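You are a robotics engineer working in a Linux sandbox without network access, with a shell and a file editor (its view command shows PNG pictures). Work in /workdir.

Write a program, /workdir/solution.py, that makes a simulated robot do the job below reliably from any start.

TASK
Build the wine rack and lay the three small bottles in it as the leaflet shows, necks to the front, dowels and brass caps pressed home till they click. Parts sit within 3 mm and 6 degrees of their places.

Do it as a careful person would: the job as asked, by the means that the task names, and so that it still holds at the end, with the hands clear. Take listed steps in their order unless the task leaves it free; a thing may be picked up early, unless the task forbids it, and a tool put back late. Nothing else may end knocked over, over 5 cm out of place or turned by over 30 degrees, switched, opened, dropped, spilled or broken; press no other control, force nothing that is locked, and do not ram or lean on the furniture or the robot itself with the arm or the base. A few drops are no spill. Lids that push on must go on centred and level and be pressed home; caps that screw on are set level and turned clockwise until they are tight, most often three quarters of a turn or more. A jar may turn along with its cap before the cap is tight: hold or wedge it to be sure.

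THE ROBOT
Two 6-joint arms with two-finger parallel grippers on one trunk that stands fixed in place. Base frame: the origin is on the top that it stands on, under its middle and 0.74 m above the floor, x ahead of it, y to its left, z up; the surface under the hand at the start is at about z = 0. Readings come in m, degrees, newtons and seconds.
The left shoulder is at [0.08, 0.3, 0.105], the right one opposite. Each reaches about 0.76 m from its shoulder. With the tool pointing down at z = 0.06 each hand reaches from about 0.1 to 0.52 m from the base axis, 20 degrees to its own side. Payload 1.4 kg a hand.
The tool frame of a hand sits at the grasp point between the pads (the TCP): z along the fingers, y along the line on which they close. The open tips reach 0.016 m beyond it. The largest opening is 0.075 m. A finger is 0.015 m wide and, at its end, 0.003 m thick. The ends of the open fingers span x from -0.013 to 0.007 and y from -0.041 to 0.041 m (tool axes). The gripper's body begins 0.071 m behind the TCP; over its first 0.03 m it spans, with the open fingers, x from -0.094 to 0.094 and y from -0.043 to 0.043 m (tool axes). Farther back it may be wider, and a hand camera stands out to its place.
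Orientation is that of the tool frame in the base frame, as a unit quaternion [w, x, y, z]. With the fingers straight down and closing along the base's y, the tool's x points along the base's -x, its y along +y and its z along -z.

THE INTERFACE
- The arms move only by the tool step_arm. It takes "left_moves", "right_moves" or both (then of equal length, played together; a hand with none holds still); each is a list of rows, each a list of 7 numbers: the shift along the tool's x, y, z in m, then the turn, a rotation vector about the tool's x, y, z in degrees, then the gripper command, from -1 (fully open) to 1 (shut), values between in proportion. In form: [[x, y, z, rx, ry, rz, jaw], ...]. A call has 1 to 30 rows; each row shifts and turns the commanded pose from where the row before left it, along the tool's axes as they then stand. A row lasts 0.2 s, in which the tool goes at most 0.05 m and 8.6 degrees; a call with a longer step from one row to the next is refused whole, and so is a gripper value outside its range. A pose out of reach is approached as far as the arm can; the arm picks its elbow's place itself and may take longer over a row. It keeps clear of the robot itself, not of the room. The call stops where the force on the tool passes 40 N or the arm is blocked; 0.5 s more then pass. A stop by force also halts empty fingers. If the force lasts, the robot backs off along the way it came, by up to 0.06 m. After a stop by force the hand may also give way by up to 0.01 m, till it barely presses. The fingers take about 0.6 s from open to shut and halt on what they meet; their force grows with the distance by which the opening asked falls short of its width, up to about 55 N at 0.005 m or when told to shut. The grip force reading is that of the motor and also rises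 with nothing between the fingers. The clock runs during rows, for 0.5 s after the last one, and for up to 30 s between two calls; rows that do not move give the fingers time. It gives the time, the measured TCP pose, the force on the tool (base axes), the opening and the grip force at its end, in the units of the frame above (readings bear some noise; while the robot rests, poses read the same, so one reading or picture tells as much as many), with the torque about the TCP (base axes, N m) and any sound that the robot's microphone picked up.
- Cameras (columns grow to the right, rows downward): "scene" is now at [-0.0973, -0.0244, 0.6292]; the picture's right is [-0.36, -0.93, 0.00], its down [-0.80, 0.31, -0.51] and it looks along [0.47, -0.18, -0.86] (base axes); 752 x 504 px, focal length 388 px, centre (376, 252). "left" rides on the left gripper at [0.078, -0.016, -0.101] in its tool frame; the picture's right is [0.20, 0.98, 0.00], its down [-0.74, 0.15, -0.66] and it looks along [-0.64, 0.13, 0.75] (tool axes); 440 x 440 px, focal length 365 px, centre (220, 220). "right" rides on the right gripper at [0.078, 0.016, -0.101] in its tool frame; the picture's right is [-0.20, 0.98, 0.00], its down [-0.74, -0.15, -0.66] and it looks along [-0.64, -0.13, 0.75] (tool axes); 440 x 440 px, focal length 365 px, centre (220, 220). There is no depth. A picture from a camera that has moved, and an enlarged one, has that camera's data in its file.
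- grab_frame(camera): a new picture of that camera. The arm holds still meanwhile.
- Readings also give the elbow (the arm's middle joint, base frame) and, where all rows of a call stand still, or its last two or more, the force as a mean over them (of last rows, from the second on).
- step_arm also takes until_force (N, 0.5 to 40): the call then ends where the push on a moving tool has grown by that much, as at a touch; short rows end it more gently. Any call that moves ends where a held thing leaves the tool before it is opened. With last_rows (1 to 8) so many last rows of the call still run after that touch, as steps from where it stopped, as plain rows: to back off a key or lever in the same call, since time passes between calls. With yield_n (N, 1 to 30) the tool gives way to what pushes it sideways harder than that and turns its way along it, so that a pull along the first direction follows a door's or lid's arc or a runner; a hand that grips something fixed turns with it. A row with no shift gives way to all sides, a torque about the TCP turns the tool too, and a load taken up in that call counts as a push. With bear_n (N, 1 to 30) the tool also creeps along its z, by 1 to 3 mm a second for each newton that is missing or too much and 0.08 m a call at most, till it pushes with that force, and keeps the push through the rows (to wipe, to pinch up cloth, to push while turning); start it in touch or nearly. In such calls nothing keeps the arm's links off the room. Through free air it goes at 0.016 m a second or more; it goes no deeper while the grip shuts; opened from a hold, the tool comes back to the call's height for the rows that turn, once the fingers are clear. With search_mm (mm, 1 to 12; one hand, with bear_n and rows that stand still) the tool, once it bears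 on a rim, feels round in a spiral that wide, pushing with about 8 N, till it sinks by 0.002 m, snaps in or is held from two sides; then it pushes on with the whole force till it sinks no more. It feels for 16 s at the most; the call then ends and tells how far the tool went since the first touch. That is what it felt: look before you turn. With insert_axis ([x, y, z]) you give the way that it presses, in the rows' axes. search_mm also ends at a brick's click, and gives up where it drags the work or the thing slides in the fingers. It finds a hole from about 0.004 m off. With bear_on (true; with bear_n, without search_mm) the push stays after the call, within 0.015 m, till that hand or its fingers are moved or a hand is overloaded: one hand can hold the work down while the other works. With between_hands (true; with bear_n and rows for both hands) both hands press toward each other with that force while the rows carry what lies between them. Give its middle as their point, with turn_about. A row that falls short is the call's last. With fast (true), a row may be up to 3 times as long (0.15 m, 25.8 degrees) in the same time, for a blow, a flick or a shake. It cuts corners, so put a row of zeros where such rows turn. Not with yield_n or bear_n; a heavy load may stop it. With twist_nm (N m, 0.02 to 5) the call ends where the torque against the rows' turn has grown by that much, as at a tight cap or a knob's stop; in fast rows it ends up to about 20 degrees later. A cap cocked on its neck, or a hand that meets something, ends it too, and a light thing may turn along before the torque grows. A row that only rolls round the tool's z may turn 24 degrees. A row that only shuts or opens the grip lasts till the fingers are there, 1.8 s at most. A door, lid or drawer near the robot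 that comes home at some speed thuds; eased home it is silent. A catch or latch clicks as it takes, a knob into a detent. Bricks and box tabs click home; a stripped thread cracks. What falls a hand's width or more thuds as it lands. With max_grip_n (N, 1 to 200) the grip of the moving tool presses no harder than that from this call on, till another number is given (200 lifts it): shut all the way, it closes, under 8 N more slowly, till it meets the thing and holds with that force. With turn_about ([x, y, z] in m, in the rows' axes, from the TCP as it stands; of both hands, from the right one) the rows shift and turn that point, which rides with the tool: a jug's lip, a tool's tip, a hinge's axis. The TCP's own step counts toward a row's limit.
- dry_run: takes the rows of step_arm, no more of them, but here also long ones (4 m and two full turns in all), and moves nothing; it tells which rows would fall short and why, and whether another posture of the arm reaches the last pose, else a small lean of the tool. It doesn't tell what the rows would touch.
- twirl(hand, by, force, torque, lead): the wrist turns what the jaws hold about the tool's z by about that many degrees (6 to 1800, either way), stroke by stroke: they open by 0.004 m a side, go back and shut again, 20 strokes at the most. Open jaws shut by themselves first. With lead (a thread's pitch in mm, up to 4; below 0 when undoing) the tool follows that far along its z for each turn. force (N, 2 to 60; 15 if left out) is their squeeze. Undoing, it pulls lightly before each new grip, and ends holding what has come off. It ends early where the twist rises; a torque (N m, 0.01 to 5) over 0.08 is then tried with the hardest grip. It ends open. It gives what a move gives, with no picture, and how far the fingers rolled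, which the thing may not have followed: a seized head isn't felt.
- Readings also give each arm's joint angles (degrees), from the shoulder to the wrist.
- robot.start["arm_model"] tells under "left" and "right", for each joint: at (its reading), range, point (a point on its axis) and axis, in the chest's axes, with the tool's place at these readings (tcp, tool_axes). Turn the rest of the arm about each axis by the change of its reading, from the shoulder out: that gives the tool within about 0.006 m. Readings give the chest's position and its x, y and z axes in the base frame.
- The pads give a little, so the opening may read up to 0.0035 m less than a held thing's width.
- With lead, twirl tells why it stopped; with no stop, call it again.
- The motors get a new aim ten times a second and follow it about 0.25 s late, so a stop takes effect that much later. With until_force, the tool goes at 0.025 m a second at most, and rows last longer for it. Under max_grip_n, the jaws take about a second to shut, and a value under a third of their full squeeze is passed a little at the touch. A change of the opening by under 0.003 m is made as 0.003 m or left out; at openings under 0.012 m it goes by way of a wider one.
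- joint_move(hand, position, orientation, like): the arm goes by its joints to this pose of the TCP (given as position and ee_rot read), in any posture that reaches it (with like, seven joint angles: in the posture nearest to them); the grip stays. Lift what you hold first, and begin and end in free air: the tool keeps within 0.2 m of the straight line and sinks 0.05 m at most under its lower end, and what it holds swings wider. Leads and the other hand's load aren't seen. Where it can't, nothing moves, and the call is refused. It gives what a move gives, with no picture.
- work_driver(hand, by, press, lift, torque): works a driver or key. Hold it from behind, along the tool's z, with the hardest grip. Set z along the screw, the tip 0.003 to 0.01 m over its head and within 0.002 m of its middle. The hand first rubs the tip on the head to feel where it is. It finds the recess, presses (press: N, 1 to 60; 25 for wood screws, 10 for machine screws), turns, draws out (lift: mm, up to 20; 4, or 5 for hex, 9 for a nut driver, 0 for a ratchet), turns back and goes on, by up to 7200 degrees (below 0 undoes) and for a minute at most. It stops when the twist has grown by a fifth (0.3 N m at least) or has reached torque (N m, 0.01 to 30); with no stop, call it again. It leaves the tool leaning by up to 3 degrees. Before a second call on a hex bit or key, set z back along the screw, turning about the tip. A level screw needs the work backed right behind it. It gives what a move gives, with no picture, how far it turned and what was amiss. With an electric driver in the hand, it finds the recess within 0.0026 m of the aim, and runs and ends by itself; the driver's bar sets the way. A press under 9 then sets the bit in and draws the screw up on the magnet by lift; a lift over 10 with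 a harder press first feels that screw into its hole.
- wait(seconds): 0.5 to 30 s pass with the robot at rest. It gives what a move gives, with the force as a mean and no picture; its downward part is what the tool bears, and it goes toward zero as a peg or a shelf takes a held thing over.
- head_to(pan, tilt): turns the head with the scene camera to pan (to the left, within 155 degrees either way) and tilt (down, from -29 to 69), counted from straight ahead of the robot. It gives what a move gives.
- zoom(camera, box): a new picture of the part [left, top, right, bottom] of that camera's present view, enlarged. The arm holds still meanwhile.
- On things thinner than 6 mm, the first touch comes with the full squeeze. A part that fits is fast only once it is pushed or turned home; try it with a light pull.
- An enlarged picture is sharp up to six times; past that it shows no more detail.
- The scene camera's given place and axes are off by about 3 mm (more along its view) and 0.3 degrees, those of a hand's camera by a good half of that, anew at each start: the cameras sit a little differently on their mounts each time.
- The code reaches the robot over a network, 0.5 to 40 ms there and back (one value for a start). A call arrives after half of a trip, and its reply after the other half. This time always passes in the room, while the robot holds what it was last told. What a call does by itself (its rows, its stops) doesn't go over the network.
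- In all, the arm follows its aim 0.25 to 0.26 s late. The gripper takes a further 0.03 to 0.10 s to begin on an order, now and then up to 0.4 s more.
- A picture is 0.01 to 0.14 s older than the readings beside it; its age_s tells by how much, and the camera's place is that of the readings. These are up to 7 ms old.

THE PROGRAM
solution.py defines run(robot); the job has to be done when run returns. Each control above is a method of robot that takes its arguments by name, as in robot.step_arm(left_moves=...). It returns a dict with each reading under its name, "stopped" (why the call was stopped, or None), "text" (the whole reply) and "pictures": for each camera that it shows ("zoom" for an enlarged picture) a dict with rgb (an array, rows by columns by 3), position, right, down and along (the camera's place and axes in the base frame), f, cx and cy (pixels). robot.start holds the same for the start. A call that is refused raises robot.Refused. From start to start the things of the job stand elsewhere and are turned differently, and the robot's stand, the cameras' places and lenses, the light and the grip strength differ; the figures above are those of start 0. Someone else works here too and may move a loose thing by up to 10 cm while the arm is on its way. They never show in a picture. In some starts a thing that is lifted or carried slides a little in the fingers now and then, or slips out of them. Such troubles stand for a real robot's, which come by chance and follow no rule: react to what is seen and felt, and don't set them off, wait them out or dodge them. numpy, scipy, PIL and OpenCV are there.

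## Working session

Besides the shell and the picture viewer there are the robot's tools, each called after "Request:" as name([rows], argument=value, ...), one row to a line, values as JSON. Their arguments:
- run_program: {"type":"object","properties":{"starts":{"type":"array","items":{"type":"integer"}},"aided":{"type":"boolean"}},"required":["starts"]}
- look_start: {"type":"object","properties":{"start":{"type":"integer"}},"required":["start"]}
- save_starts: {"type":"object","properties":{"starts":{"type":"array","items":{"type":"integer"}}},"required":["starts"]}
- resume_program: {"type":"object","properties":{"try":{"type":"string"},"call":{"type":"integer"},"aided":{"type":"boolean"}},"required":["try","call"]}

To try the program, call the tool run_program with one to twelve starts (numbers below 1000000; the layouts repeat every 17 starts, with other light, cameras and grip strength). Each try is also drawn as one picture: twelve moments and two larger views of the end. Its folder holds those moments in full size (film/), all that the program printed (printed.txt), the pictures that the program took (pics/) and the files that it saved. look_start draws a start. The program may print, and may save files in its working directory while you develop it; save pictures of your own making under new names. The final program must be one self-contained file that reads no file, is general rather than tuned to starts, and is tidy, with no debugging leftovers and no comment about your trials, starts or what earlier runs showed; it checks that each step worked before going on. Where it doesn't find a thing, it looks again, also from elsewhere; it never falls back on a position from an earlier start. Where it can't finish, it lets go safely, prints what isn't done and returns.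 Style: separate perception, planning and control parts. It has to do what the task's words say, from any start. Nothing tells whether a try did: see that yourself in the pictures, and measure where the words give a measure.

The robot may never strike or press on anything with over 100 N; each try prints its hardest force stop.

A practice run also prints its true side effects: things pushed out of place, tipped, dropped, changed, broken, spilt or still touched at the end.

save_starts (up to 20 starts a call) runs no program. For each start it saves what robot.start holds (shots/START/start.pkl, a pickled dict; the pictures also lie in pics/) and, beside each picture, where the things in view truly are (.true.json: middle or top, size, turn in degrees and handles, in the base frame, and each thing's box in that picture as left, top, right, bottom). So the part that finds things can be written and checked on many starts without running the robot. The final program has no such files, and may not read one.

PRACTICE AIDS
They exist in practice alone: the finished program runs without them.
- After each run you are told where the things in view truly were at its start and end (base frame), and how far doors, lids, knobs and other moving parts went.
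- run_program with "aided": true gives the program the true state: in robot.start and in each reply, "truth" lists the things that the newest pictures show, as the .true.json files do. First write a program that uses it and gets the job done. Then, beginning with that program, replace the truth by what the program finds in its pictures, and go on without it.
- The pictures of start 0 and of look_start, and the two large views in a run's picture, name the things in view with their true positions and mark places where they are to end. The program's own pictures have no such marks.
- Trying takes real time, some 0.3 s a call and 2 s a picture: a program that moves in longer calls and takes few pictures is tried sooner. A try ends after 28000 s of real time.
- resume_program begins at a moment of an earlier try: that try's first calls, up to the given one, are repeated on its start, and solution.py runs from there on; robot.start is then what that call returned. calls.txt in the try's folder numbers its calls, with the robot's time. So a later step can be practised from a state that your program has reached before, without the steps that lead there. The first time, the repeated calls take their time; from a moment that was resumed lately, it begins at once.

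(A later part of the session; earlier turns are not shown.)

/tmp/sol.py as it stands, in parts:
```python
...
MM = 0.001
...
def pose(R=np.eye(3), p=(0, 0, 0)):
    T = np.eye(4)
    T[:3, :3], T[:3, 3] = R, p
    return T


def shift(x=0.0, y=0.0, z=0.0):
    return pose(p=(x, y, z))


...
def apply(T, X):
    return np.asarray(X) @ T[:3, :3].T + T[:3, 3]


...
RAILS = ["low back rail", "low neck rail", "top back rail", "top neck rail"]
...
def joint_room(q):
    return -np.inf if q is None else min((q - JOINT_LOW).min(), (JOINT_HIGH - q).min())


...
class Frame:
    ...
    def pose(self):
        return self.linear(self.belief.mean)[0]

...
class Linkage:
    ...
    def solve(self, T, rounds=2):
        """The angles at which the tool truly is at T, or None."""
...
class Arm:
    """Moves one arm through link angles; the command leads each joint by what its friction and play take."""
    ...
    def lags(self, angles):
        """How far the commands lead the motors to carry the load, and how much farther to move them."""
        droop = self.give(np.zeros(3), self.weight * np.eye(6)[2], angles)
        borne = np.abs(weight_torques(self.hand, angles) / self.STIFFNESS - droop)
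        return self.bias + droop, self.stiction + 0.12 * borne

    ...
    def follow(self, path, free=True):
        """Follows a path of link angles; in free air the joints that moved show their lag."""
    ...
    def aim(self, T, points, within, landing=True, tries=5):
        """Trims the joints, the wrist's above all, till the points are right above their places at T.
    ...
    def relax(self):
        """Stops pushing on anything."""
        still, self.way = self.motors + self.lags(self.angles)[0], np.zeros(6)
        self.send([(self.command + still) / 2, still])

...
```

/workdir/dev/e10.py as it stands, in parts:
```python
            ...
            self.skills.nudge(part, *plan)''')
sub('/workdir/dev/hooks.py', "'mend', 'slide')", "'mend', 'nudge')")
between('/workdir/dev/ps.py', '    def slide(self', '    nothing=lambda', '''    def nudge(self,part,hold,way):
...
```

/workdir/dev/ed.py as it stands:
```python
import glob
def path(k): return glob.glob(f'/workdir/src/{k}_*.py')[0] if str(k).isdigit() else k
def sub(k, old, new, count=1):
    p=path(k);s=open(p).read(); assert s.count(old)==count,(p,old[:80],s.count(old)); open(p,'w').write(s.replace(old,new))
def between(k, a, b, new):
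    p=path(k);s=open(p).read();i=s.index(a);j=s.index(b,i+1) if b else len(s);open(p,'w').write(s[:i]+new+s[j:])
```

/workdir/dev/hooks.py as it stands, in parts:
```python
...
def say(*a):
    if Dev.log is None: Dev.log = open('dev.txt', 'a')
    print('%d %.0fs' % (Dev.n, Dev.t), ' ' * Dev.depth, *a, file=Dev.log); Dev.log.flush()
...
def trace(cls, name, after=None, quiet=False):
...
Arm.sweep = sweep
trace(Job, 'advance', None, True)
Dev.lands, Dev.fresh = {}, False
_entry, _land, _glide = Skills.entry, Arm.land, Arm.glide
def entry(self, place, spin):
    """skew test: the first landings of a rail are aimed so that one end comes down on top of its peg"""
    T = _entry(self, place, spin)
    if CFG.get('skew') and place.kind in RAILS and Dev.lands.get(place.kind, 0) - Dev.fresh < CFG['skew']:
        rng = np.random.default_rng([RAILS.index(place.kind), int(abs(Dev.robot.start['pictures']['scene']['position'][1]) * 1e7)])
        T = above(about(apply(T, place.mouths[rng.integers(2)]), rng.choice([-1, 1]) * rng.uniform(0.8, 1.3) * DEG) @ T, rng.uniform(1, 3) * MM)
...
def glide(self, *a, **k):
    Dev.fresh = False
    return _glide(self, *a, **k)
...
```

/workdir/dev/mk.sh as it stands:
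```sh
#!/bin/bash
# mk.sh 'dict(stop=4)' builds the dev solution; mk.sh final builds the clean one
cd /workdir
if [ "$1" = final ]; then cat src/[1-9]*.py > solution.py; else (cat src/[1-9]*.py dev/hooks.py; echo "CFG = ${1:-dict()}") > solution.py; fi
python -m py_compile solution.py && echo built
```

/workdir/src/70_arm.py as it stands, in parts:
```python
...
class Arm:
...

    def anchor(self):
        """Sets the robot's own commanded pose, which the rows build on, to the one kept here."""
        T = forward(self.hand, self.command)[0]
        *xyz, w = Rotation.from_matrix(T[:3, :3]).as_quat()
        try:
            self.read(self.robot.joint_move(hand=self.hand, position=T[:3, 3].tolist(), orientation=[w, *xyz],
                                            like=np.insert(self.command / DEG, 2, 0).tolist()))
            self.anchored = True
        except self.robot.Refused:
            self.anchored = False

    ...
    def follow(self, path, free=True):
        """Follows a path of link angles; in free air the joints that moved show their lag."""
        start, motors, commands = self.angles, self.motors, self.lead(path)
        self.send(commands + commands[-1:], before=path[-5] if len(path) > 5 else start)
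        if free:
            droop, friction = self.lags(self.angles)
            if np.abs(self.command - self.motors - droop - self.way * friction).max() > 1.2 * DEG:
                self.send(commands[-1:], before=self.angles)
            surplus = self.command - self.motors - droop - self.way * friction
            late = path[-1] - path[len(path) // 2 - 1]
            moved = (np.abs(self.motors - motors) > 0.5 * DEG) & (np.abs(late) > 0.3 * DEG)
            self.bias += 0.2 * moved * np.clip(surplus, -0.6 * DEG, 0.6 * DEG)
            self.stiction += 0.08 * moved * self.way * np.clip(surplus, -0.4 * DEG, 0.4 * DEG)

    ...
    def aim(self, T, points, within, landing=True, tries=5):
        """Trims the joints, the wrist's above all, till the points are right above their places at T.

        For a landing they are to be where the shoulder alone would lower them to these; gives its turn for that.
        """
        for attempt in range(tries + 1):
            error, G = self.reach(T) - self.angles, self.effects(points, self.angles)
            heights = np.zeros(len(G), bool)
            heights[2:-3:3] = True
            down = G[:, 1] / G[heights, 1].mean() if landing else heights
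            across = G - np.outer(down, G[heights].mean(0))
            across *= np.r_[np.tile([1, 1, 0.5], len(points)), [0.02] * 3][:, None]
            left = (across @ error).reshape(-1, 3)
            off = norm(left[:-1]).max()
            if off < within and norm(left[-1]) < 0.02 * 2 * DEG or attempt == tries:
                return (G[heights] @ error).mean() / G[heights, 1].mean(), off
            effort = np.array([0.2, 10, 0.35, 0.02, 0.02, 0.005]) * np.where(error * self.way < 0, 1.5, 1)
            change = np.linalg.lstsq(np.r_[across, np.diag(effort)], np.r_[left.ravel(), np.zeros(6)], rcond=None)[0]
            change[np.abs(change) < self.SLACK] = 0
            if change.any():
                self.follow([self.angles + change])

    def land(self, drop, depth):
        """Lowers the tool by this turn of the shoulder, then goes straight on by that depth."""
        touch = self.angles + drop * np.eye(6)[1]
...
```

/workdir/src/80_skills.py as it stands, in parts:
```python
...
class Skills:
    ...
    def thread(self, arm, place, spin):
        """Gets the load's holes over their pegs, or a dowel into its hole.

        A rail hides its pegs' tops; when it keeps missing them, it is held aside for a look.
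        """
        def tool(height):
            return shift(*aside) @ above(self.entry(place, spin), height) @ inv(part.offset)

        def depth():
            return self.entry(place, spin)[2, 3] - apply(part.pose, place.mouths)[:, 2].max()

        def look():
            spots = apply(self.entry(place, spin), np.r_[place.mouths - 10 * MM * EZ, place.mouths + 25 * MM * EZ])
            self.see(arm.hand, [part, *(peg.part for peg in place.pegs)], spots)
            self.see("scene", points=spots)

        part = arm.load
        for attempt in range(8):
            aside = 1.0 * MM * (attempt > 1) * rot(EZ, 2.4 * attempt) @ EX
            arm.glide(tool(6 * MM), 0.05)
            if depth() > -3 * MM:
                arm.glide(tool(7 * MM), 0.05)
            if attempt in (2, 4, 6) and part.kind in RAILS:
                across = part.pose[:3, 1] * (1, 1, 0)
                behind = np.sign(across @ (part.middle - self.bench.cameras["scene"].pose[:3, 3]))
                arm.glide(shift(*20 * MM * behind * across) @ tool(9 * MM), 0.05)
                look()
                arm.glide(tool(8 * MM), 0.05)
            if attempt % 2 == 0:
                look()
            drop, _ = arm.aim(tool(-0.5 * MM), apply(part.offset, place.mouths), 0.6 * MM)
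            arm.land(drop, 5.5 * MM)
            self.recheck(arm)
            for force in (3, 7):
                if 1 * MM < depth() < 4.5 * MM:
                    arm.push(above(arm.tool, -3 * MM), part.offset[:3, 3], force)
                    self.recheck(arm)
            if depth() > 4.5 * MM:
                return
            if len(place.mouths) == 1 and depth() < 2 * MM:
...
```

```bash
cd /workdir/dev; cat > e_tmp.py <<'EOF'
from ed import *
sub(80, '''        """Gets the load's holes over their pegs, or a dowel into its hole.

        A rail hides its pegs' tops; when it keeps missing them, it is held aside for a look.
        """
''', '''        """Gets the load's holes over their pegs, or a dowel into its hole; after a miss it uncovers them for a look."""
''')
sub(80, '''            arm.glide(tool(6 * MM), 0.05)
            if depth() > -3 * MM:
                arm.glide(tool(7 * MM), 0.05)
            if attempt in (2, 4, 6) and part.kind in RAILS:
                across = part.pose[:3, 1] * (1, 1, 0)
                behind = np.sign(across @ (part.middle - self.bench.cameras["scene"].pose[:3, 3]))
                arm.glide(shift(*20 * MM * behind * across) @ tool(9 * MM), 0.05)
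                look()
                arm.glide(tool(8 * MM), 0.05)
            if attempt % 2 == 0:
                look()
            drop, _ = arm.aim(tool(-0.5 * MM), apply(part.offset, place.mouths), 0.6 * MM)
''', '''            if attempt and joint_room(arm.linkage.solve(tool(25 * MM))) > 0:
                arm.glide(tool(25 * MM), 0.05)
                look()
            arm.glide(tool(6 * MM), 0.05)
            if depth() > -3 * MM:
                arm.glide(tool(7 * MM), 0.05)
            if attempt % 2 == 0:
                look()
            drop, off = arm.aim(tool(-0.5 * MM), apply(part.offset, place.mouths), 0.6 * MM)
            if off > 2.5 * MM:
                continue
''')
sub(70, '''            droop, friction = self.lags(self.angles)
            if attempt and (np.abs(self.command - self.motors - droop) > friction + self.STRAIN).any():
                break
''', '''            if attempt and self.strain() > 1:
                break
''')
sub(70, '''    def anchor(self):
''', '''    def strain(self):
        """How far the joints are behind their commands beyond what friction explains, in shares of STRAIN."""
        droop, friction = self.lags(self.angles)
        return ((np.abs(self.command - self.motors - droop) - friction) / self.STRAIN).max()

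    def anchor(self):
''')
sub(70, '''                self.follow([self.angles + change])
''', '''                self.follow([self.angles + change])
            if self.strain() > 2:
                self.relax()
''')
sub('/workdir/dev/hooks.py', "trace(Job, 'advance', None, True)\n", '''trace(Job, 'advance', None, True)
_strain = Arm.strain
def strain(self):
    r = _strain(self)
    if r > 1.2: say('strain %.1f' % r, sys._getframe(1).f_code.co_name)
    return r
Arm.strain = strain
''')
EOF
python e_tmp.py; rm e_tmp.py; cd ..; awk 'length>120' src/*; sed -n '/def thread/,/def seat/p' src/80_skills.py; dev/mk.sh "dict()"
```

```text
    def thread(self, arm, place, spin):
        """Gets the load's holes over their pegs, or a dowel into its hole; after a miss it uncovers them for a look."""
        def tool(height):
            return shift(*aside) @ above(self.entry(place, spin), height) @ inv(part.offset)

        def depth():
            return self.entry(place, spin)[2, 3] - apply(part.pose, place.mouths)[:, 2].max()

        def look():
            spots = apply(self.entry(place, spin), np.r_[place.mouths - 10 * MM * EZ, place.mouths + 25 * MM * EZ])
            self.see(arm.hand, [part, *(peg.part for peg in place.pegs)], spots)
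            self.see("scene", points=spots)

        part = arm.load
        for attempt in range(8):
            aside = 1.0 * MM * (attempt > 1) * rot(EZ, 2.4 * attempt) @ EX
            if attempt and joint_room(arm.linkage.solve(tool(25 * MM))) > 0:
                arm.glide(tool(25 * MM), 0.05)
                look()
            arm.glide(tool(6 * MM), 0.05)
            if depth() > -3 * MM:
                arm.glide(tool(7 * MM), 0.05)
            if attempt % 2 == 0:
                look()
            drop, off = arm.aim(tool(-0.5 * MM), apply(part.offset, place.mouths), 0.6 * MM)
            if off > 2.5 * MM:
                continue
            arm.land(drop, 5.5 * MM)
            self.recheck(arm)
            for force in (3, 7):
                if 1 * MM < depth() < 4.5 * MM:
                    arm.push(above(arm.tool, -3 * MM), part.offset[:3, 3], force)
                    self.recheck(arm)
            if depth() > 4.5 * MM:
                return
            if len(place.mouths) == 1 and depth() < 2 * MM:
                support = place.pegs[0].part if place.pegs else self.bench.plinth
                top = support.shape.length if place.pegs else support.shape.high[2]
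                self.bench.touch(part, place.mouths[0], support, top - 0.5 * MM)
            arm.glide(above(arm.tool, 5 * MM))
            for peg in place.pegs:
                peg.part.doubt(spread(0.05, 1))
        self.bench.bare(place)
        raise Missed(f"the {part.kind} does not go in")

    def recheck(self, arm):
        """Looks whether a rail has turned in the fingers, as it does when only one of its ends is borne."""
        if arm.load.kind in RAILS:
            arm.relax()
            arm.load.doubt(spread([0.7, 0.1, 0.7], [0.2, 2, 0.2]), arm.tool)
            self.see(arm.hand)

    def seat(self, arm, place, spin):
built
```

Request:
run_program(starts=[612,613,614,615,616,618,619,620,622,624,625,627])

```text
start 612: the program ran to its end; ended at 940 s after 709 calls; force stops 0; side effects: none; picture: runs/039_start612/film.png
truly, at the start (base frame, m): limestone plinth middle [0.203, -0.131, 0.008], turned -17.0 degrees; rack post middle [0.263, 0.218, 0.051], turned -90.0 degrees; rack post middle [0.263, 0.156, 0.051], turned -90.0 degrees; rack post middle [0.263, 0.094, 0.051], turned -90.0 degrees; rack post middle [0.371, -0.019, 0.042], turned 98.0 degrees; two bottle back rail middle [0.313, 0.125, 0.019], turned -90.0 degrees; two bottle neck rail middle [0.361, 0.125, 0.025], turned -90.0 degrees; one bottle back rail middle [0.409, 0.125, 0.019], turned -90.0 degrees; one bottle neck rail middle [0.457, 0.125, 0.025], turned -90.0 degrees; small merlot bottle middle [0.375, -0.425, 0.043], turned -90.0 degrees; small chardonnay bottle middle [0.375, -0.345, 0.043], turned -90.0 degrees; beech dowel middle [0.212, 0.218, 0.035], turned -90.0 degrees; brass post cap middle [0.206, -0.335, 0.02], turned -15.0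 degrees; beech dowel middle [0.212, 0.156, 0.035], turned -90.0 degrees; beech dowel middle [0.212, 0.094, 0.035], turned -90.0 degrees; beech dowel middle [0.212, 0.032, 0.035], turned -90.0 degrees
truly, at the end (base frame, m): limestone plinth middle [0.296, -0.149, 0.008], turned 88.0 degrees; rack post middle [0.233, -0.241, 0.078], turned 180.0 degrees; rack post middle [0.354, -0.247, 0.078], turned -180.0 degrees; rack post middle [0.358, -0.056, 0.078], turned -106.0 degrees; rack post middle [0.239, -0.051, 0.078], turned 143.0 degrees; two bottle back rail middle [0.356, -0.151, 0.026], turned -92.0 degrees; two bottle neck rail middle [0.236, -0.147, 0.032], turned -92.0 degrees; one bottle back rail middle [0.356, -0.151, 0.096], turned -91.0 degrees; one bottle neck rail middle [0.236, -0.147, 0.102], turned -92.0 degrees; small merlot bottle middle [0.296, -0.149, 0.12], turned -92.0 degrees; small rose bottle middle [0.297, -0.112, 0.05], turned -92.0 degrees; small chardonnay bottle middle [0.296, -0.186, 0.05], turned -92.0 degrees; brass post cap middle [0.358, -0.056, 0.117], turned 75.0 degrees; brass post cap middle [0.239, -0.051, 0.117], turned 30.0 degrees; brass post cap middle [0.354, -0.247, 0.117], turned -27.0 degrees; brass post cap middle [0.233, -0.241, 0.117], turned 15.0 degrees
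Trouble: stopped in row 6 (left hand): the held thing left the tool; the commanded pose is now the measured one.
The rack is built and the three bottles lie in it.
done 19 troubles 1 t 939.9 cpu 101 MB 472

start 613: the program ran to its end; ended at 887 s after 665 calls; force stops 0; side effects: none; picture: runs/039_start613/film.png
truly, at the start (base frame, m): limestone plinth middle [0.355, -0.158, 0.008], turned -170.0 degrees; rack post middle [0.263, 0.218, 0.051], turned -90.0 degrees; rack post middle [0.248, 0.165, 0.051], turned 100.0 degrees; rack post middle [0.252, 0.113, 0.051], turned 44.0 degrees; rack post middle [0.188, -0.043, 0.042], turned 64.0 degrees; two bottle back rail middle [0.313, 0.125, 0.019], turned -90.0 degrees; two bottle neck rail middle [0.366, 0.114, 0.025], turned -91.0 degrees; one bottle back rail middle [0.409, 0.125, 0.019], turned -90.0 degrees; one bottle neck rail middle [0.474, 0.233, 0.025], turned 97.0 degrees; small merlot bottle middle [0.375, -0.425, 0.043], turned -90.0 degrees; small chardonnay bottle middle [0.375, -0.345, 0.043], turned -90.0 degrees; beech dowel middle [0.212, 0.218, 0.035], turned -90.0 degrees; brass post cap middle [0.223, -0.332, 0.02], turned -90.0 degrees; beech dowel middle [0.212, 0.156, 0.035], turned -90.0 degrees; beech dowel middle [0.212, 0.094, 0.035], turned -90.0 degrees; beech dowel middle [0.194, 0.011, 0.015], turned 22.0 degrees
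truly, at the end (base frame, m): limestone plinth middle [0.294, -0.15, 0.008], turned -90.0 degrees; rack post middle [0.233, -0.244, 0.078], turned 179.0 degrees; rack post middle [0.355, -0.246, 0.078], turned -4.0 degrees; rack post middle [0.235, -0.054, 0.078], turned 43.0 degrees; rack post middle [0.353, -0.056, 0.078], turned 49.0 degrees; two bottle back rail middle [0.354, -0.151, 0.026], turned -90.0 degrees; two bottle neck rail middle [0.234, -0.149, 0.032], turned -91.0 degrees; one bottle back rail middle [0.354, -0.151, 0.096], turned -89.0 degrees; one bottle neck rail middle [0.234, -0.149, 0.102], turned 90.0 degrees; small merlot bottle middle [0.294, -0.15, 0.12], turned -91.0 degrees; small rose bottle middle [0.295, -0.113, 0.05], turned -91.0 degrees; small chardonnay bottle middle [0.294, -0.187, 0.05], turned -91.0 degrees; brass post cap middle [0.353, -0.056, 0.117], turned 0.0 degrees; brass post cap middle [0.235, -0.054, 0.117], turned 30.0 degrees; brass post cap middle [0.355, -0.246, 0.117], turned -30.0 degrees; brass post cap middle [0.233, -0.244, 0.117], turned -30.0 degrees
The rack is built and the three bottles lie in it.
done 19 troubles 0 t 886.8 cpu 103 MB 462

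start 614: the program ran to its end; ended at 867 s after 651 calls; force stops 0; side effects: none; picture: runs/039_start614/film.png
truly, at the start (base frame, m): limestone plinth middle [0.31, -0.161, 0.008], turned 158.0 degrees; rack post middle [0.263, 0.218, 0.051], turned -90.0 degrees; rack post middle [0.263, 0.156, 0.051], turned -90.0 degrees; rack post middle [0.263, 0.094, 0.051], turned -90.0 degrees; rack post middle [0.265, -0.047, 0.025], turned -10.0 degrees; two bottle back rail middle [0.313, 0.125, 0.019], turned -90.0 degrees; two bottle neck rail middle [0.361, 0.125, 0.025], turned -90.0 degrees; one bottle back rail middle [0.409, 0.125, 0.019], turned -90.0 degrees; one bottle neck rail middle [0.457, 0.125, 0.025], turned -90.0 degrees; small merlot bottle middle [0.375, -0.425, 0.043], turned -90.0 degrees; small chardonnay bottle middle [0.375, -0.345, 0.043], turned -90.0 degrees; beech dowel middle [0.212, 0.218, 0.035], turned -90.0 degrees; brass post cap middle [0.223, -0.332, 0.02], turned -90.0 degrees; beech dowel middle [0.212, 0.156, 0.035], turned -90.0 degrees; beech dowel middle [0.212, 0.094, 0.035], turned -90.0 degrees; beech dowel middle [0.193, -0.035, 0.006], turned 67.0 degrees
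truly, at the end (base frame, m): limestone plinth middle [0.294, -0.15, 0.008], turned -90.0 degrees; rack post middle [0.235, -0.244, 0.078], turned 180.0 degrees; rack post middle [0.356, -0.245, 0.078], turned -180.0 degrees; rack post middle [0.352, -0.055, 0.078], turned -105.0 degrees; rack post middle [0.233, -0.055, 0.078], turned -170.0 degrees; two bottle back rail middle [0.354, -0.15, 0.026], turned -89.0 degrees; two bottle neck rail middle [0.234, -0.15, 0.032], turned -89.0 degrees; one bottle back rail middle [0.354, -0.15, 0.096], turned -89.0 degrees; one bottle neck rail middle [0.234, -0.15, 0.102], turned -89.0 degrees; small merlot bottle middle [0.294, -0.15, 0.12], turned -90.0 degrees; small rose bottle middle [0.295, -0.113, 0.05], turned -90.0 degrees; small chardonnay bottle middle [0.295, -0.187, 0.05], turned -90.0 degrees; brass post cap middle [0.352, -0.055, 0.117], turned 0.0 degrees; brass post cap middle [0.233, -0.055, 0.117], turned 15.0 degrees; brass post cap middle [0.356, -0.245, 0.117], turned -137.0 degrees; brass post cap middle [0.235, -0.244, 0.117], turned -59.0 degrees
The rack is built and the three bottles lie in it.
done 19 troubles 0 t 866.5 cpu 95 MB 506

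start 615: the program ran to its end; ended at 884 s after 673 calls; force stops 0; side effects: none; picture: runs/039_start615/film.png
truly, at the start (base frame, m): limestone plinth middle [0.311, -0.185, 0.008], turned -177.0 degrees; rack post middle [0.263, 0.218, 0.051], turned -90.0 degrees; rack post middle [0.262, 0.175, 0.051], turned -124.0 degrees; rack post middle [0.263, 0.094, 0.051], turned -90.0 degrees; rack post middle [0.399, -0.053, 0.042], turned -104.0 degrees; two bottle back rail middle [0.318, 0.218, 0.019], turned 93.0 degrees; two bottle neck rail middle [0.361, 0.125, 0.025], turned -90.0 degrees; one bottle back rail middle [0.409, 0.125, 0.019], turned -90.0 degrees; one bottle neck rail middle [0.463, 0.139, 0.025], turned -96.0 degrees; small merlot bottle middle [0.368, -0.432, 0.043], turned -93.0 degrees; small chardonnay bottle middle [0.373, -0.352, 0.043], turned -93.0 degrees; beech dowel middle [0.212, 0.218, 0.035], turned -90.0 degrees; brass post cap middle [0.222, -0.33, 0.02], turned -93.0 degrees; beech dowel middle [0.212, 0.156, 0.035], turned -90.0 degrees; beech dowel middle [0.212, 0.094, 0.035], turned -90.0 degrees; beech dowel middle [0.212, 0.032, 0.035], turned -90.0 degrees
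truly, at the end (base frame, m): limestone plinth middle [0.292, -0.152, 0.008], turned -92.0 degrees; rack post middle [0.229, -0.245, 0.078], turned 179.0 degrees; rack post middle [0.35, -0.249, 0.078], turned 146.0 degrees; rack post middle [0.354, -0.059, 0.078], turned -105.0 degrees; rack post middle [0.234, -0.055, 0.078], turned -59.0 degrees; two bottle back rail middle [0.352, -0.154, 0.026], turned 89.0 degrees; two bottle neck rail middle [0.232, -0.15, 0.032], turned -92.0 degrees; one bottle back rail middle [0.352, -0.154, 0.096], turned -91.0 degrees; one bottle neck rail middle [0.231, -0.15, 0.102], turned -92.0 degrees; small merlot bottle middle [0.291, -0.152, 0.12], turned -92.0 degrees; small rose bottle middle [0.293, -0.115, 0.05], turned -92.0 degrees; small chardonnay bottle middle [0.291, -0.189, 0.05], turned -92.0 degrees; brass post cap middle [0.354, -0.059, 0.117], turned -3.0 degrees; brass post cap middle [0.234, -0.055, 0.117], turned 12.0 degrees; brass post cap middle [0.35, -0.249, 0.117], turned -33.0 degrees; brass post cap middle [0.229, -0.245, 0.117], turned -18.0 degrees
The rack is built and the three bottles lie in it.
done 19 troubles 0 t 884.2 cpu 95 MB 548

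start 616: the program ran to its end; ended at 775 s after 592 calls; force stops 0; side effects: none; picture: runs/039_start616/film.png
truly, at the start (base frame, m): limestone plinth middle [0.296, -0.207, 0.008], turned -86.0 degrees; rack post middle [0.257, 0.147, 0.051], turned -87.0 degrees; rack post middle [0.255, 0.089, 0.051], turned 19.0 degrees; rack post middle [0.176, 0.173, 0.042], turned 20.0 degrees; rack post middle [0.241, -0.09, 0.026], turned 70.0 degrees; two bottle back rail middle [0.313, 0.075, 0.019], turned -90.0 degrees; two bottle neck rail middle [0.361, 0.075, 0.025], turned -90.0 degrees; one bottle back rail middle [0.409, 0.075, 0.019], turned -90.0 degrees; one bottle neck rail middle [0.457, 0.075, 0.025], turned -90.0 degrees; small merlot bottle middle [0.375, -0.471, 0.043], turned -89.0 degrees; small rose bottle middle [0.376, -0.551, 0.043], turned -89.0 degrees; small chardonnay bottle middle [0.373, -0.391, 0.043], turned -89.0 degrees; beech dowel middle [0.212, 0.168, 0.035], turned -90.0 degrees; beech dowel middle [0.212, 0.106, 0.035], turned -90.0 degrees; beech dowel middle [0.212, 0.044, 0.035], turned -90.0 degrees; brass post cap middle [0.223, -0.505, 0.02], turned -89.0 degrees
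truly, at the end (base frame, m): limestone plinth middle [0.297, -0.207, 0.008], turned -86.0 degrees; rack post middle [0.229, -0.117, 0.078], turned -118.0 degrees; rack post middle [0.364, -0.297, 0.078], turned -41.0 degrees; rack post middle [0.244, -0.306, 0.078], turned -86.0 degrees; rack post middle [0.349, -0.108, 0.078], turned -76.0 degrees; two bottle back rail middle [0.356, -0.203, 0.026], turned -86.0 degrees; two bottle neck rail middle [0.237, -0.212, 0.032], turned -86.0 degrees; one bottle back rail middle [0.357, -0.203, 0.096], turned -86.0 degrees; one bottle neck rail middle [0.237, -0.211, 0.102], turned -86.0 degrees; small merlot bottle middle [0.297, -0.207, 0.12], turned -86.0 degrees; small rose bottle middle [0.294, -0.171, 0.05], turned -85.0 degrees; small chardonnay bottle middle [0.3, -0.244, 0.05], turned -85.0 degrees; brass post cap middle [0.349, -0.108, 0.117], turned 165.0 degrees; brass post cap middle [0.364, -0.297, 0.117], turned -29.0 degrees; brass post cap middle [0.229, -0.117, 0.117], turned 16.0 degrees; brass post cap middle [0.244, -0.306, 0.117], turned -74.0 degrees
Trouble: the top neck rail is not where it was.
The rack is built and the three bottles lie in it.
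done 19 troubles 1 t 774.5 cpu 92 MB 569

start 618: the program ran to its end; ended at 1630 s after 1436 calls; force stops 0; side effects: none; picture: runs/039_start618/film.png
truly, at the start (base frame, m): limestone plinth middle [0.199, -0.111, 0.008], turned 10.0 degrees; rack post middle [0.263, 0.218, 0.051], turned -90.0 degrees; rack post middle [0.257, 0.163, 0.051], turned -67.0 degrees; rack post middle [0.263, 0.094, 0.051], turned -90.0 degrees; rack post middle [0.263, 0.032, 0.051], turned -90.0 degrees; two bottle back rail middle [0.313, 0.125, 0.019], turned -90.0 degrees; two bottle neck rail middle [0.361, 0.125, 0.025], turned -90.0 degrees; one bottle back rail middle [0.409, 0.125, 0.019], turned -90.0 degrees; one bottle neck rail middle [0.457, 0.125, 0.025], turned -90.0 degrees; small merlot bottle middle [0.375, -0.425, 0.043], turned -90.0 degrees; small rose bottle middle [0.375, -0.505, 0.043], turned -90.0 degrees; small chardonnay bottle middle [0.375, -0.345, 0.043], turned -90.0 degrees; beech dowel middle [0.212, 0.218, 0.035], turned -90.0 degrees; brass post cap middle [0.223, -0.332, 0.02], turned -90.0 degrees; beech dowel middle [0.212, 0.156, 0.035], turned -90.0 degrees; beech dowel middle [0.212, 0.094, 0.035], turned -90.0 degrees
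truly, at the end (base frame, m): limestone plinth middle [0.295, -0.152, 0.008], turned 90.0 degrees; rack post middle [0.235, -0.247, 0.078], turned 180.0 degrees; rack post middle [0.235, -0.057, 0.078], turned -97.0 degrees; rack post middle [0.355, -0.247, 0.078], turned -180.0 degrees; rack post middle [0.355, -0.058, 0.078], turned -106.0 degrees; two bottle back rail middle [0.356, -0.152, 0.026], turned -90.0 degrees; two bottle neck rail middle [0.235, -0.151, 0.032], turned -90.0 degrees; one bottle back rail middle [0.356, -0.153, 0.096], turned -90.0 degrees; one bottle neck rail middle [0.235, -0.152, 0.102], turned -90.0 degrees; small merlot bottle middle [0.295, -0.153, 0.12], turned -90.0 degrees; small rose bottle middle [0.298, -0.115, 0.05], turned -91.0 degrees; small chardonnay bottle middle [0.296, -0.189, 0.05], turned -91.0 degrees; brass post cap middle [0.355, -0.058, 0.117], turned 14.0 degrees; brass post cap middle [0.355, -0.247, 0.117], turned -15.0 degrees; brass post cap middle [0.235, -0.057, 0.117], turned 85.0 degrees; brass post cap middle [0.235, -0.247, 0.117], turned 44.0 degrees
Trouble: the low back rail does not go in.
Not done: a rose is not square.
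done 19 troubles 1 t 1629.5 cpu 158 MB 545

start 619: the program ran to its end; ended at 899 s after 690 calls; force stops 0; side effects: none; picture: runs/039_start619/film.png
truly, at the start (base frame, m): limestone plinth middle [0.307, -0.161, 0.008], turned -91.0 degrees; rack post middle [0.263, 0.218, 0.051], turned -90.0 degrees; rack post middle [0.263, 0.156, 0.051], turned -90.0 degrees; rack post middle [0.175, 0.163, 0.042], turned 69.0 degrees; rack post middle [0.257, -0.04, 0.027], turned -179.0 degrees; two bottle back rail middle [0.313, 0.125, 0.019], turned -90.0 degrees; two bottle neck rail middle [0.361, 0.125, 0.025], turned -90.0 degrees; one bottle back rail middle [0.409, 0.125, 0.019], turned -90.0 degrees; one bottle neck rail middle [0.465, 0.188, 0.025], turned 87.0 degrees; small merlot bottle middle [0.375, -0.425, 0.043], turned -90.0 degrees; small chardonnay bottle middle [0.375, -0.345, 0.043], turned -90.0 degrees; beech dowel middle [0.212, 0.218, 0.035], turned -90.0 degrees; brass post cap middle [0.223, -0.332, 0.02], turned -90.0 degrees; beech dowel middle [0.212, 0.156, 0.035], turned -90.0 degrees; beech dowel middle [0.158, 0.099, 0.006], turned 2.0 degrees; beech dowel middle [0.212, 0.032, 0.035], turned -90.0 degrees
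truly, at the end (base frame, m): limestone plinth middle [0.307, -0.161, 0.008], turned -91.0 degrees; rack post middle [0.245, -0.254, 0.078], turned 180.0 degrees; rack post middle [0.365, -0.257, 0.078], turned -165.0 degrees; rack post middle [0.249, -0.064, 0.078], turned 39.0 degrees; rack post middle [0.369, -0.067, 0.078], turned 34.0 degrees; two bottle back rail middle [0.367, -0.162, 0.026], turned -91.0 degrees; two bottle neck rail middle [0.247, -0.159, 0.032], turned -91.0 degrees; one bottle back rail middle [0.367, -0.162, 0.096], turned -91.0 degrees; one bottle neck rail middle [0.247, -0.159, 0.102], turned 89.0 degrees; small merlot bottle middle [0.308, -0.16, 0.12], turned -91.0 degrees; small rose bottle middle [0.308, -0.123, 0.05], turned -91.0 degrees; small chardonnay bottle middle [0.306, -0.197, 0.05], turned -91.0 degrees; brass post cap middle [0.369, -0.067, 0.117], turned -15.0 degrees; brass post cap middle [0.365, -0.257, 0.117], turned -30.0 degrees; brass post cap middle [0.249, -0.064, 0.117], turned 0.0 degrees; brass post cap middle [0.245, -0.254, 0.117], turned -165.0 degrees
The rack is built and the three bottles lie in it.
done 19 troubles 0 t 899.1 cpu 101 MB 581

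start 620: the program ran to its end; ended at 920 s after 713 calls; force stops 0; side effects: none; picture: runs/039_start620/film.png
truly, at the start (base frame, m): limestone plinth middle [0.228, -0.125, 0.008], turned -174.0 degrees; rack post middle [0.264, 0.217, 0.051], turned -92.0 degrees; rack post middle [0.262, 0.155, 0.051], turned -92.0 degrees; rack post middle [0.248, 0.084, 0.051], turned -89.0 degrees; rack post middle [0.25, 0.004, 0.051], turned 80.0 degrees; two bottle back rail middle [0.31, 0.122, 0.019], turned -92.0 degrees; two bottle neck rail middle [0.358, 0.12, 0.025], turned -92.0 degrees; one bottle back rail middle [0.406, 0.118, 0.019], turned -92.0 degrees; one bottle neck rail middle [0.454, 0.116, 0.025], turned -92.0 degrees; small merlot bottle middle [0.367, -0.413, 0.043], turned -86.0 degrees; small chardonnay bottle middle [0.362, -0.334, 0.043], turned -86.0 degrees; beech dowel middle [0.213, 0.219, 0.035], turned -92.0 degrees; brass post cap middle [0.21, -0.33, 0.02], turned -86.0 degrees; beech dowel middle [0.211, 0.157, 0.035], turned -92.0 degrees; beech dowel middle [0.208, 0.095, 0.035], turned -92.0 degrees; beech dowel middle [0.235, 0.04, 0.015], turned -46.0 degrees
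truly, at the end (base frame, m): limestone plinth middle [0.291, -0.147, 0.008], turned -90.0 degrees; rack post middle [0.23, -0.243, 0.078], turned 178.0 degrees; rack post middle [0.352, -0.242, 0.078], turned -153.0 degrees; rack post middle [0.349, -0.051, 0.078], turned -105.0 degrees; rack post middle [0.231, -0.052, 0.078], turned 110.0 degrees; two bottle back rail middle [0.351, -0.147, 0.026], turned -89.0 degrees; two bottle neck rail middle [0.231, -0.148, 0.032], turned -90.0 degrees; one bottle back rail middle [0.35, -0.147, 0.096], turned -89.0 degrees; one bottle neck rail middle [0.231, -0.148, 0.102], turned -90.0 degrees; small merlot bottle middle [0.289, -0.147, 0.12], turned -90.0 degrees; small rose bottle middle [0.29, -0.11, 0.05], turned -90.0 degrees; small chardonnay bottle middle [0.291, -0.184, 0.05], turned -90.0 degrees; brass post cap middle [0.349, -0.051, 0.117], turned 4.0 degrees; brass post cap middle [0.231, -0.052, 0.117], turned 33.0 degrees; brass post cap middle [0.352, -0.242, 0.117], turned 50.0 degrees; brass post cap middle [0.23, -0.243, 0.117], turned 34.0 degrees
The rack is built and the three bottles lie in it.
done 19 troubles 0 t 920.1 cpu 101 MB 468

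start 622: the program ran to its end; ended at 857 s after 649 calls; force stops 0; side effects: none; picture: runs/039_start622/film.png
truly, at the start (base frame, m): limestone plinth middle [0.253, -0.139, 0.008], turned 97.0 degrees; rack post middle [0.263, 0.218, 0.051], turned -90.0 degrees; rack post middle [0.165, 0.103, 0.042], turned 75.0 degrees; rack post middle [0.263, 0.094, 0.051], turned -90.0 degrees; rack post middle [0.406, -0.05, 0.042], turned 145.0 degrees; two bottle back rail middle [0.313, 0.125, 0.019], turned -90.0 degrees; two bottle neck rail middle [0.361, 0.125, 0.025], turned -90.0 degrees; one bottle back rail middle [0.409, 0.125, 0.019], turned -90.0 degrees; one bottle neck rail middle [0.457, 0.125, 0.025], turned -90.0 degrees; small merlot bottle middle [0.362, -0.422, 0.043], turned -88.0 degrees; small chardonnay bottle middle [0.36, -0.342, 0.043], turned -88.0 degrees; beech dowel middle [0.212, 0.218, 0.035], turned -90.0 degrees; brass post cap middle [0.207, -0.333, 0.02], turned -88.0 degrees; beech dowel middle [0.212, 0.156, 0.035], turned -90.0 degrees; beech dowel middle [0.212, 0.094, 0.035], turned -90.0 degrees; beech dowel middle [0.192, 0.021, 0.015], turned -178.0 degrees
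truly, at the end (base frame, m): limestone plinth middle [0.286, -0.144, 0.008], turned 85.0 degrees; rack post middle [0.218, -0.232, 0.078], turned -180.0 degrees; rack post middle [0.337, -0.243, 0.078], turned -1.0 degrees; rack post middle [0.233, -0.043, 0.078], turned -90.0 degrees; rack post middle [0.353, -0.054, 0.078], turned 159.0 degrees; two bottle back rail middle [0.346, -0.148, 0.026], turned -95.0 degrees; two bottle neck rail middle [0.226, -0.138, 0.032], turned -95.0 degrees; one bottle back rail middle [0.345, -0.149, 0.096], turned -95.0 degrees; one bottle neck rail middle [0.226, -0.138, 0.102], turned -95.0 degrees; small merlot bottle middle [0.286, -0.143, 0.12], turned -95.0 degrees; small rose bottle middle [0.289, -0.106, 0.05], turned -95.0 degrees; small chardonnay bottle middle [0.283, -0.18, 0.05], turned -95.0 degrees; brass post cap middle [0.353, -0.054, 0.117], turned 2.0 degrees; brass post cap middle [0.233, -0.043, 0.117], turned 175.0 degrees; brass post cap middle [0.337, -0.243, 0.117], turned -28.0 degrees; brass post cap middle [0.218, -0.232, 0.117], turned 14.0 degrees
Trouble: the top neck rail is not where it was.
The rack is built and the three bottles lie in it.
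done 19 troubles 1 t 857.5 cpu 101 MB 550

start 624: the program ran to its end; ended at 994 s after 730 calls; force stops 0; side effects: none; picture: runs/039_start624/film.png
truly, at the start (base frame, m): limestone plinth middle [0.279, -0.15, 0.008], turned -27.0 degrees; rack post middle [0.213, 0.218, 0.051], turned -90.0 degrees; rack post middle [0.195, 0.139, 0.051], turned -104.0 degrees; rack post middle [0.213, 0.094, 0.051], turned -90.0 degrees; rack post middle [0.213, 0.032, 0.051], turned -90.0 degrees; two bottle back rail middle [0.263, 0.125, 0.019], turned -90.0 degrees; two bottle neck rail middle [0.311, 0.125, 0.025], turned -90.0 degrees; one bottle back rail middle [0.359, 0.125, 0.019], turned -90.0 degrees; one bottle neck rail middle [0.409, 0.188, 0.025], turned 92.0 degrees; small merlot bottle middle [0.307, -0.421, 0.043], turned -88.0 degrees; small rose bottle middle [0.31, -0.501, 0.043], turned -88.0 degrees; small chardonnay bottle middle [0.305, -0.341, 0.043], turned -88.0 degrees; beech dowel middle [0.162, 0.218, 0.035], turned -90.0 degrees; beech dowel middle [0.09, 0.148, 0.006], turned 168.0 degrees; beech dowel middle [0.162, 0.094, 0.035], turned -90.0 degrees; brass post cap middle [0.137, -0.446, 0.02], turned 133.0 degrees
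truly, at the end (base frame, m): limestone plinth middle [0.235, -0.149, 0.008], turned 90.0 degrees; rack post middle [0.176, -0.244, 0.078], turned -180.0 degrees; rack post middle [0.297, -0.243, 0.078], turned -179.0 degrees; rack post middle [0.175, -0.053, 0.078], turned -120.0 degrees; rack post middle [0.294, -0.053, 0.078], turned -105.0 degrees; two bottle back rail middle [0.295, -0.148, 0.026], turned -89.0 degrees; two bottle neck rail middle [0.175, -0.149, 0.032], turned -90.0 degrees; one bottle back rail middle [0.295, -0.148, 0.096], turned -89.0 degrees; one bottle neck rail middle [0.175, -0.149, 0.102], turned 90.0 degrees; small merlot bottle middle [0.235, -0.148, 0.12], turned -89.0 degrees; small rose bottle middle [0.235, -0.111, 0.05], turned -90.0 degrees; small chardonnay bottle middle [0.236, -0.185, 0.05], turned -90.0 degrees; brass post cap middle [0.294, -0.053, 0.117], turned 13.0 degrees; brass post cap middle [0.175, -0.053, 0.117], turned -9.0 degrees; brass post cap middle [0.297, -0.243, 0.117], turned -106.0 degrees; brass post cap middle [0.176, -0.244, 0.117], turned -13.0 degrees
Trouble: the arm fell short.
The rack is built and the three bottles lie in it.
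done 19 troubles 1 t 993.5 cpu 112 MB 469

start 625: the program ran to its end; ended at 944 s after 730 calls; force stops 0; side effects: none; picture: runs/039_start625/film.png
truly, at the start (base frame, m): limestone plinth middle [0.295, -0.149, 0.008], turned 163.0 degrees; rack post middle [0.263, 0.218, 0.051], turned -90.0 degrees; rack post middle [0.263, 0.156, 0.051], turned -90.0 degrees; rack post middle [0.25, 0.098, 0.051], turned 153.0 degrees; rack post middle [0.255, 0.002, 0.051], turned 43.0 degrees; two bottle back rail middle [0.313, 0.125, 0.019], turned -90.0 degrees; two bottle neck rail middle [0.361, 0.125, 0.025], turned -90.0 degrees; one bottle back rail middle [0.409, 0.125, 0.019], turned -90.0 degrees; one bottle neck rail middle [0.457, 0.125, 0.025], turned -90.0 degrees; small merlot bottle middle [0.375, -0.425, 0.043], turned -90.0 degrees; small chardonnay bottle middle [0.375, -0.345, 0.043], turned -90.0 degrees; beech dowel middle [0.232, 0.232, 0.015], turned 5.0 degrees; brass post cap middle [0.204, -0.336, 0.02], turned -71.0 degrees; beech dowel middle [0.212, 0.156, 0.035], turned -90.0 degrees; beech dowel middle [0.212, 0.094, 0.035], turned -90.0 degrees; beech dowel middle [0.212, 0.032, 0.035], turned -90.0 degrees
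truly, at the end (base frame, m): limestone plinth middle [0.294, -0.149, 0.008], turned -92.0 degrees; rack post middle [0.23, -0.242, 0.078], turned 177.0 degrees; rack post middle [0.351, -0.247, 0.078], turned -165.0 degrees; rack post middle [0.238, -0.052, 0.078], turned 154.0 degrees; rack post middle [0.356, -0.057, 0.078], turned 28.0 degrees; two bottle back rail middle [0.354, -0.152, 0.026], turned -92.0 degrees; two bottle neck rail middle [0.234, -0.146, 0.032], turned -92.0 degrees; one bottle back rail middle [0.354, -0.152, 0.096], turned -92.0 degrees; one bottle neck rail middle [0.234, -0.147, 0.102], turned -92.0 degrees; small merlot bottle middle [0.293, -0.149, 0.12], turned -93.0 degrees; small rose bottle middle [0.296, -0.112, 0.05], turned -93.0 degrees; small chardonnay bottle middle [0.292, -0.186, 0.05], turned -93.0 degrees; brass post cap middle [0.356, -0.057, 0.117], turned 35.0 degrees; brass post cap middle [0.238, -0.052, 0.117], turned 30.0 degrees; brass post cap middle [0.351, -0.247, 0.117], turned -29.0 degrees; brass post cap middle [0.23, -0.242, 0.117], turned -30.0 degrees
Trouble: the dowel is not where it was.
The rack is built and the three bottles lie in it.
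done 19 troubles 1 t 944.4 cpu 110 MB 577

start 627: the program ran to its end; ended at 813 s after 605 calls; force stops 0; side effects: none; picture: runs/039_start627/film.png
truly, at the start (base frame, m): limestone plinth middle [0.365, -0.157, 0.008], turned 102.0 degrees; rack post middle [0.268, 0.199, 0.051], turned 33.0 degrees; rack post middle [0.263, 0.156, 0.051], turned -90.0 degrees; rack post middle [0.175, 0.084, 0.042], turned -72.0 degrees; rack post middle [0.245, 0.045, 0.051], turned -53.0 degrees; two bottle back rail middle [0.313, 0.125, 0.019], turned -90.0 degrees; two bottle neck rail middle [0.361, 0.125, 0.025], turned -90.0 degrees; one bottle back rail middle [0.409, 0.125, 0.019], turned -90.0 degrees; one bottle neck rail middle [0.457, 0.125, 0.025], turned -90.0 degrees; small merlot bottle middle [0.375, -0.425, 0.043], turned -90.0 degrees; small chardonnay bottle middle [0.375, -0.345, 0.043], turned -90.0 degrees; beech dowel middle [0.212, 0.218, 0.035], turned -90.0 degrees; brass post cap middle [0.223, -0.332, 0.02], turned -90.0 degrees; beech dowel middle [0.212, 0.156, 0.035], turned -90.0 degrees; beech dowel middle [0.212, 0.094, 0.035], turned -90.0 degrees; beech dowel middle [0.239, -0.027, 0.006], turned 126.0 degrees
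truly, at the end (base frame, m): limestone plinth middle [0.291, -0.15, 0.008], turned 92.0 degrees; rack post middle [0.233, -0.246, 0.078], turned -42.0 degrees; rack post middle [0.228, -0.056, 0.078], turned -105.0 degrees; rack post middle [0.352, -0.243, 0.078], turned -147.0 degrees; rack post middle [0.349, -0.054, 0.078], turned -83.0 degrees; two bottle back rail middle [0.351, -0.148, 0.026], turned -89.0 degrees; two bottle neck rail middle [0.231, -0.151, 0.032], turned -89.0 degrees; one bottle back rail middle [0.351, -0.149, 0.096], turned -89.0 degrees; one bottle neck rail middle [0.23, -0.151, 0.102], turned -89.0 degrees; small merlot bottle middle [0.291, -0.15, 0.12], turned -89.0 degrees; small rose bottle middle [0.291, -0.113, 0.05], turned -88.0 degrees; small chardonnay bottle middle [0.292, -0.187, 0.05], turned -88.0 degrees; brass post cap middle [0.349, -0.054, 0.117], turned -15.0 degrees; brass post cap middle [0.352, -0.243, 0.117], turned -30.0 degrees; brass post cap middle [0.228, -0.056, 0.117], turned 0.0 degrees; brass post cap middle [0.233, -0.246, 0.117], turned 153.0 degrees
The rack is built and the three bottles lie in it.
done 19 troubles 0 t 812.9 cpu 91 MB 527
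```

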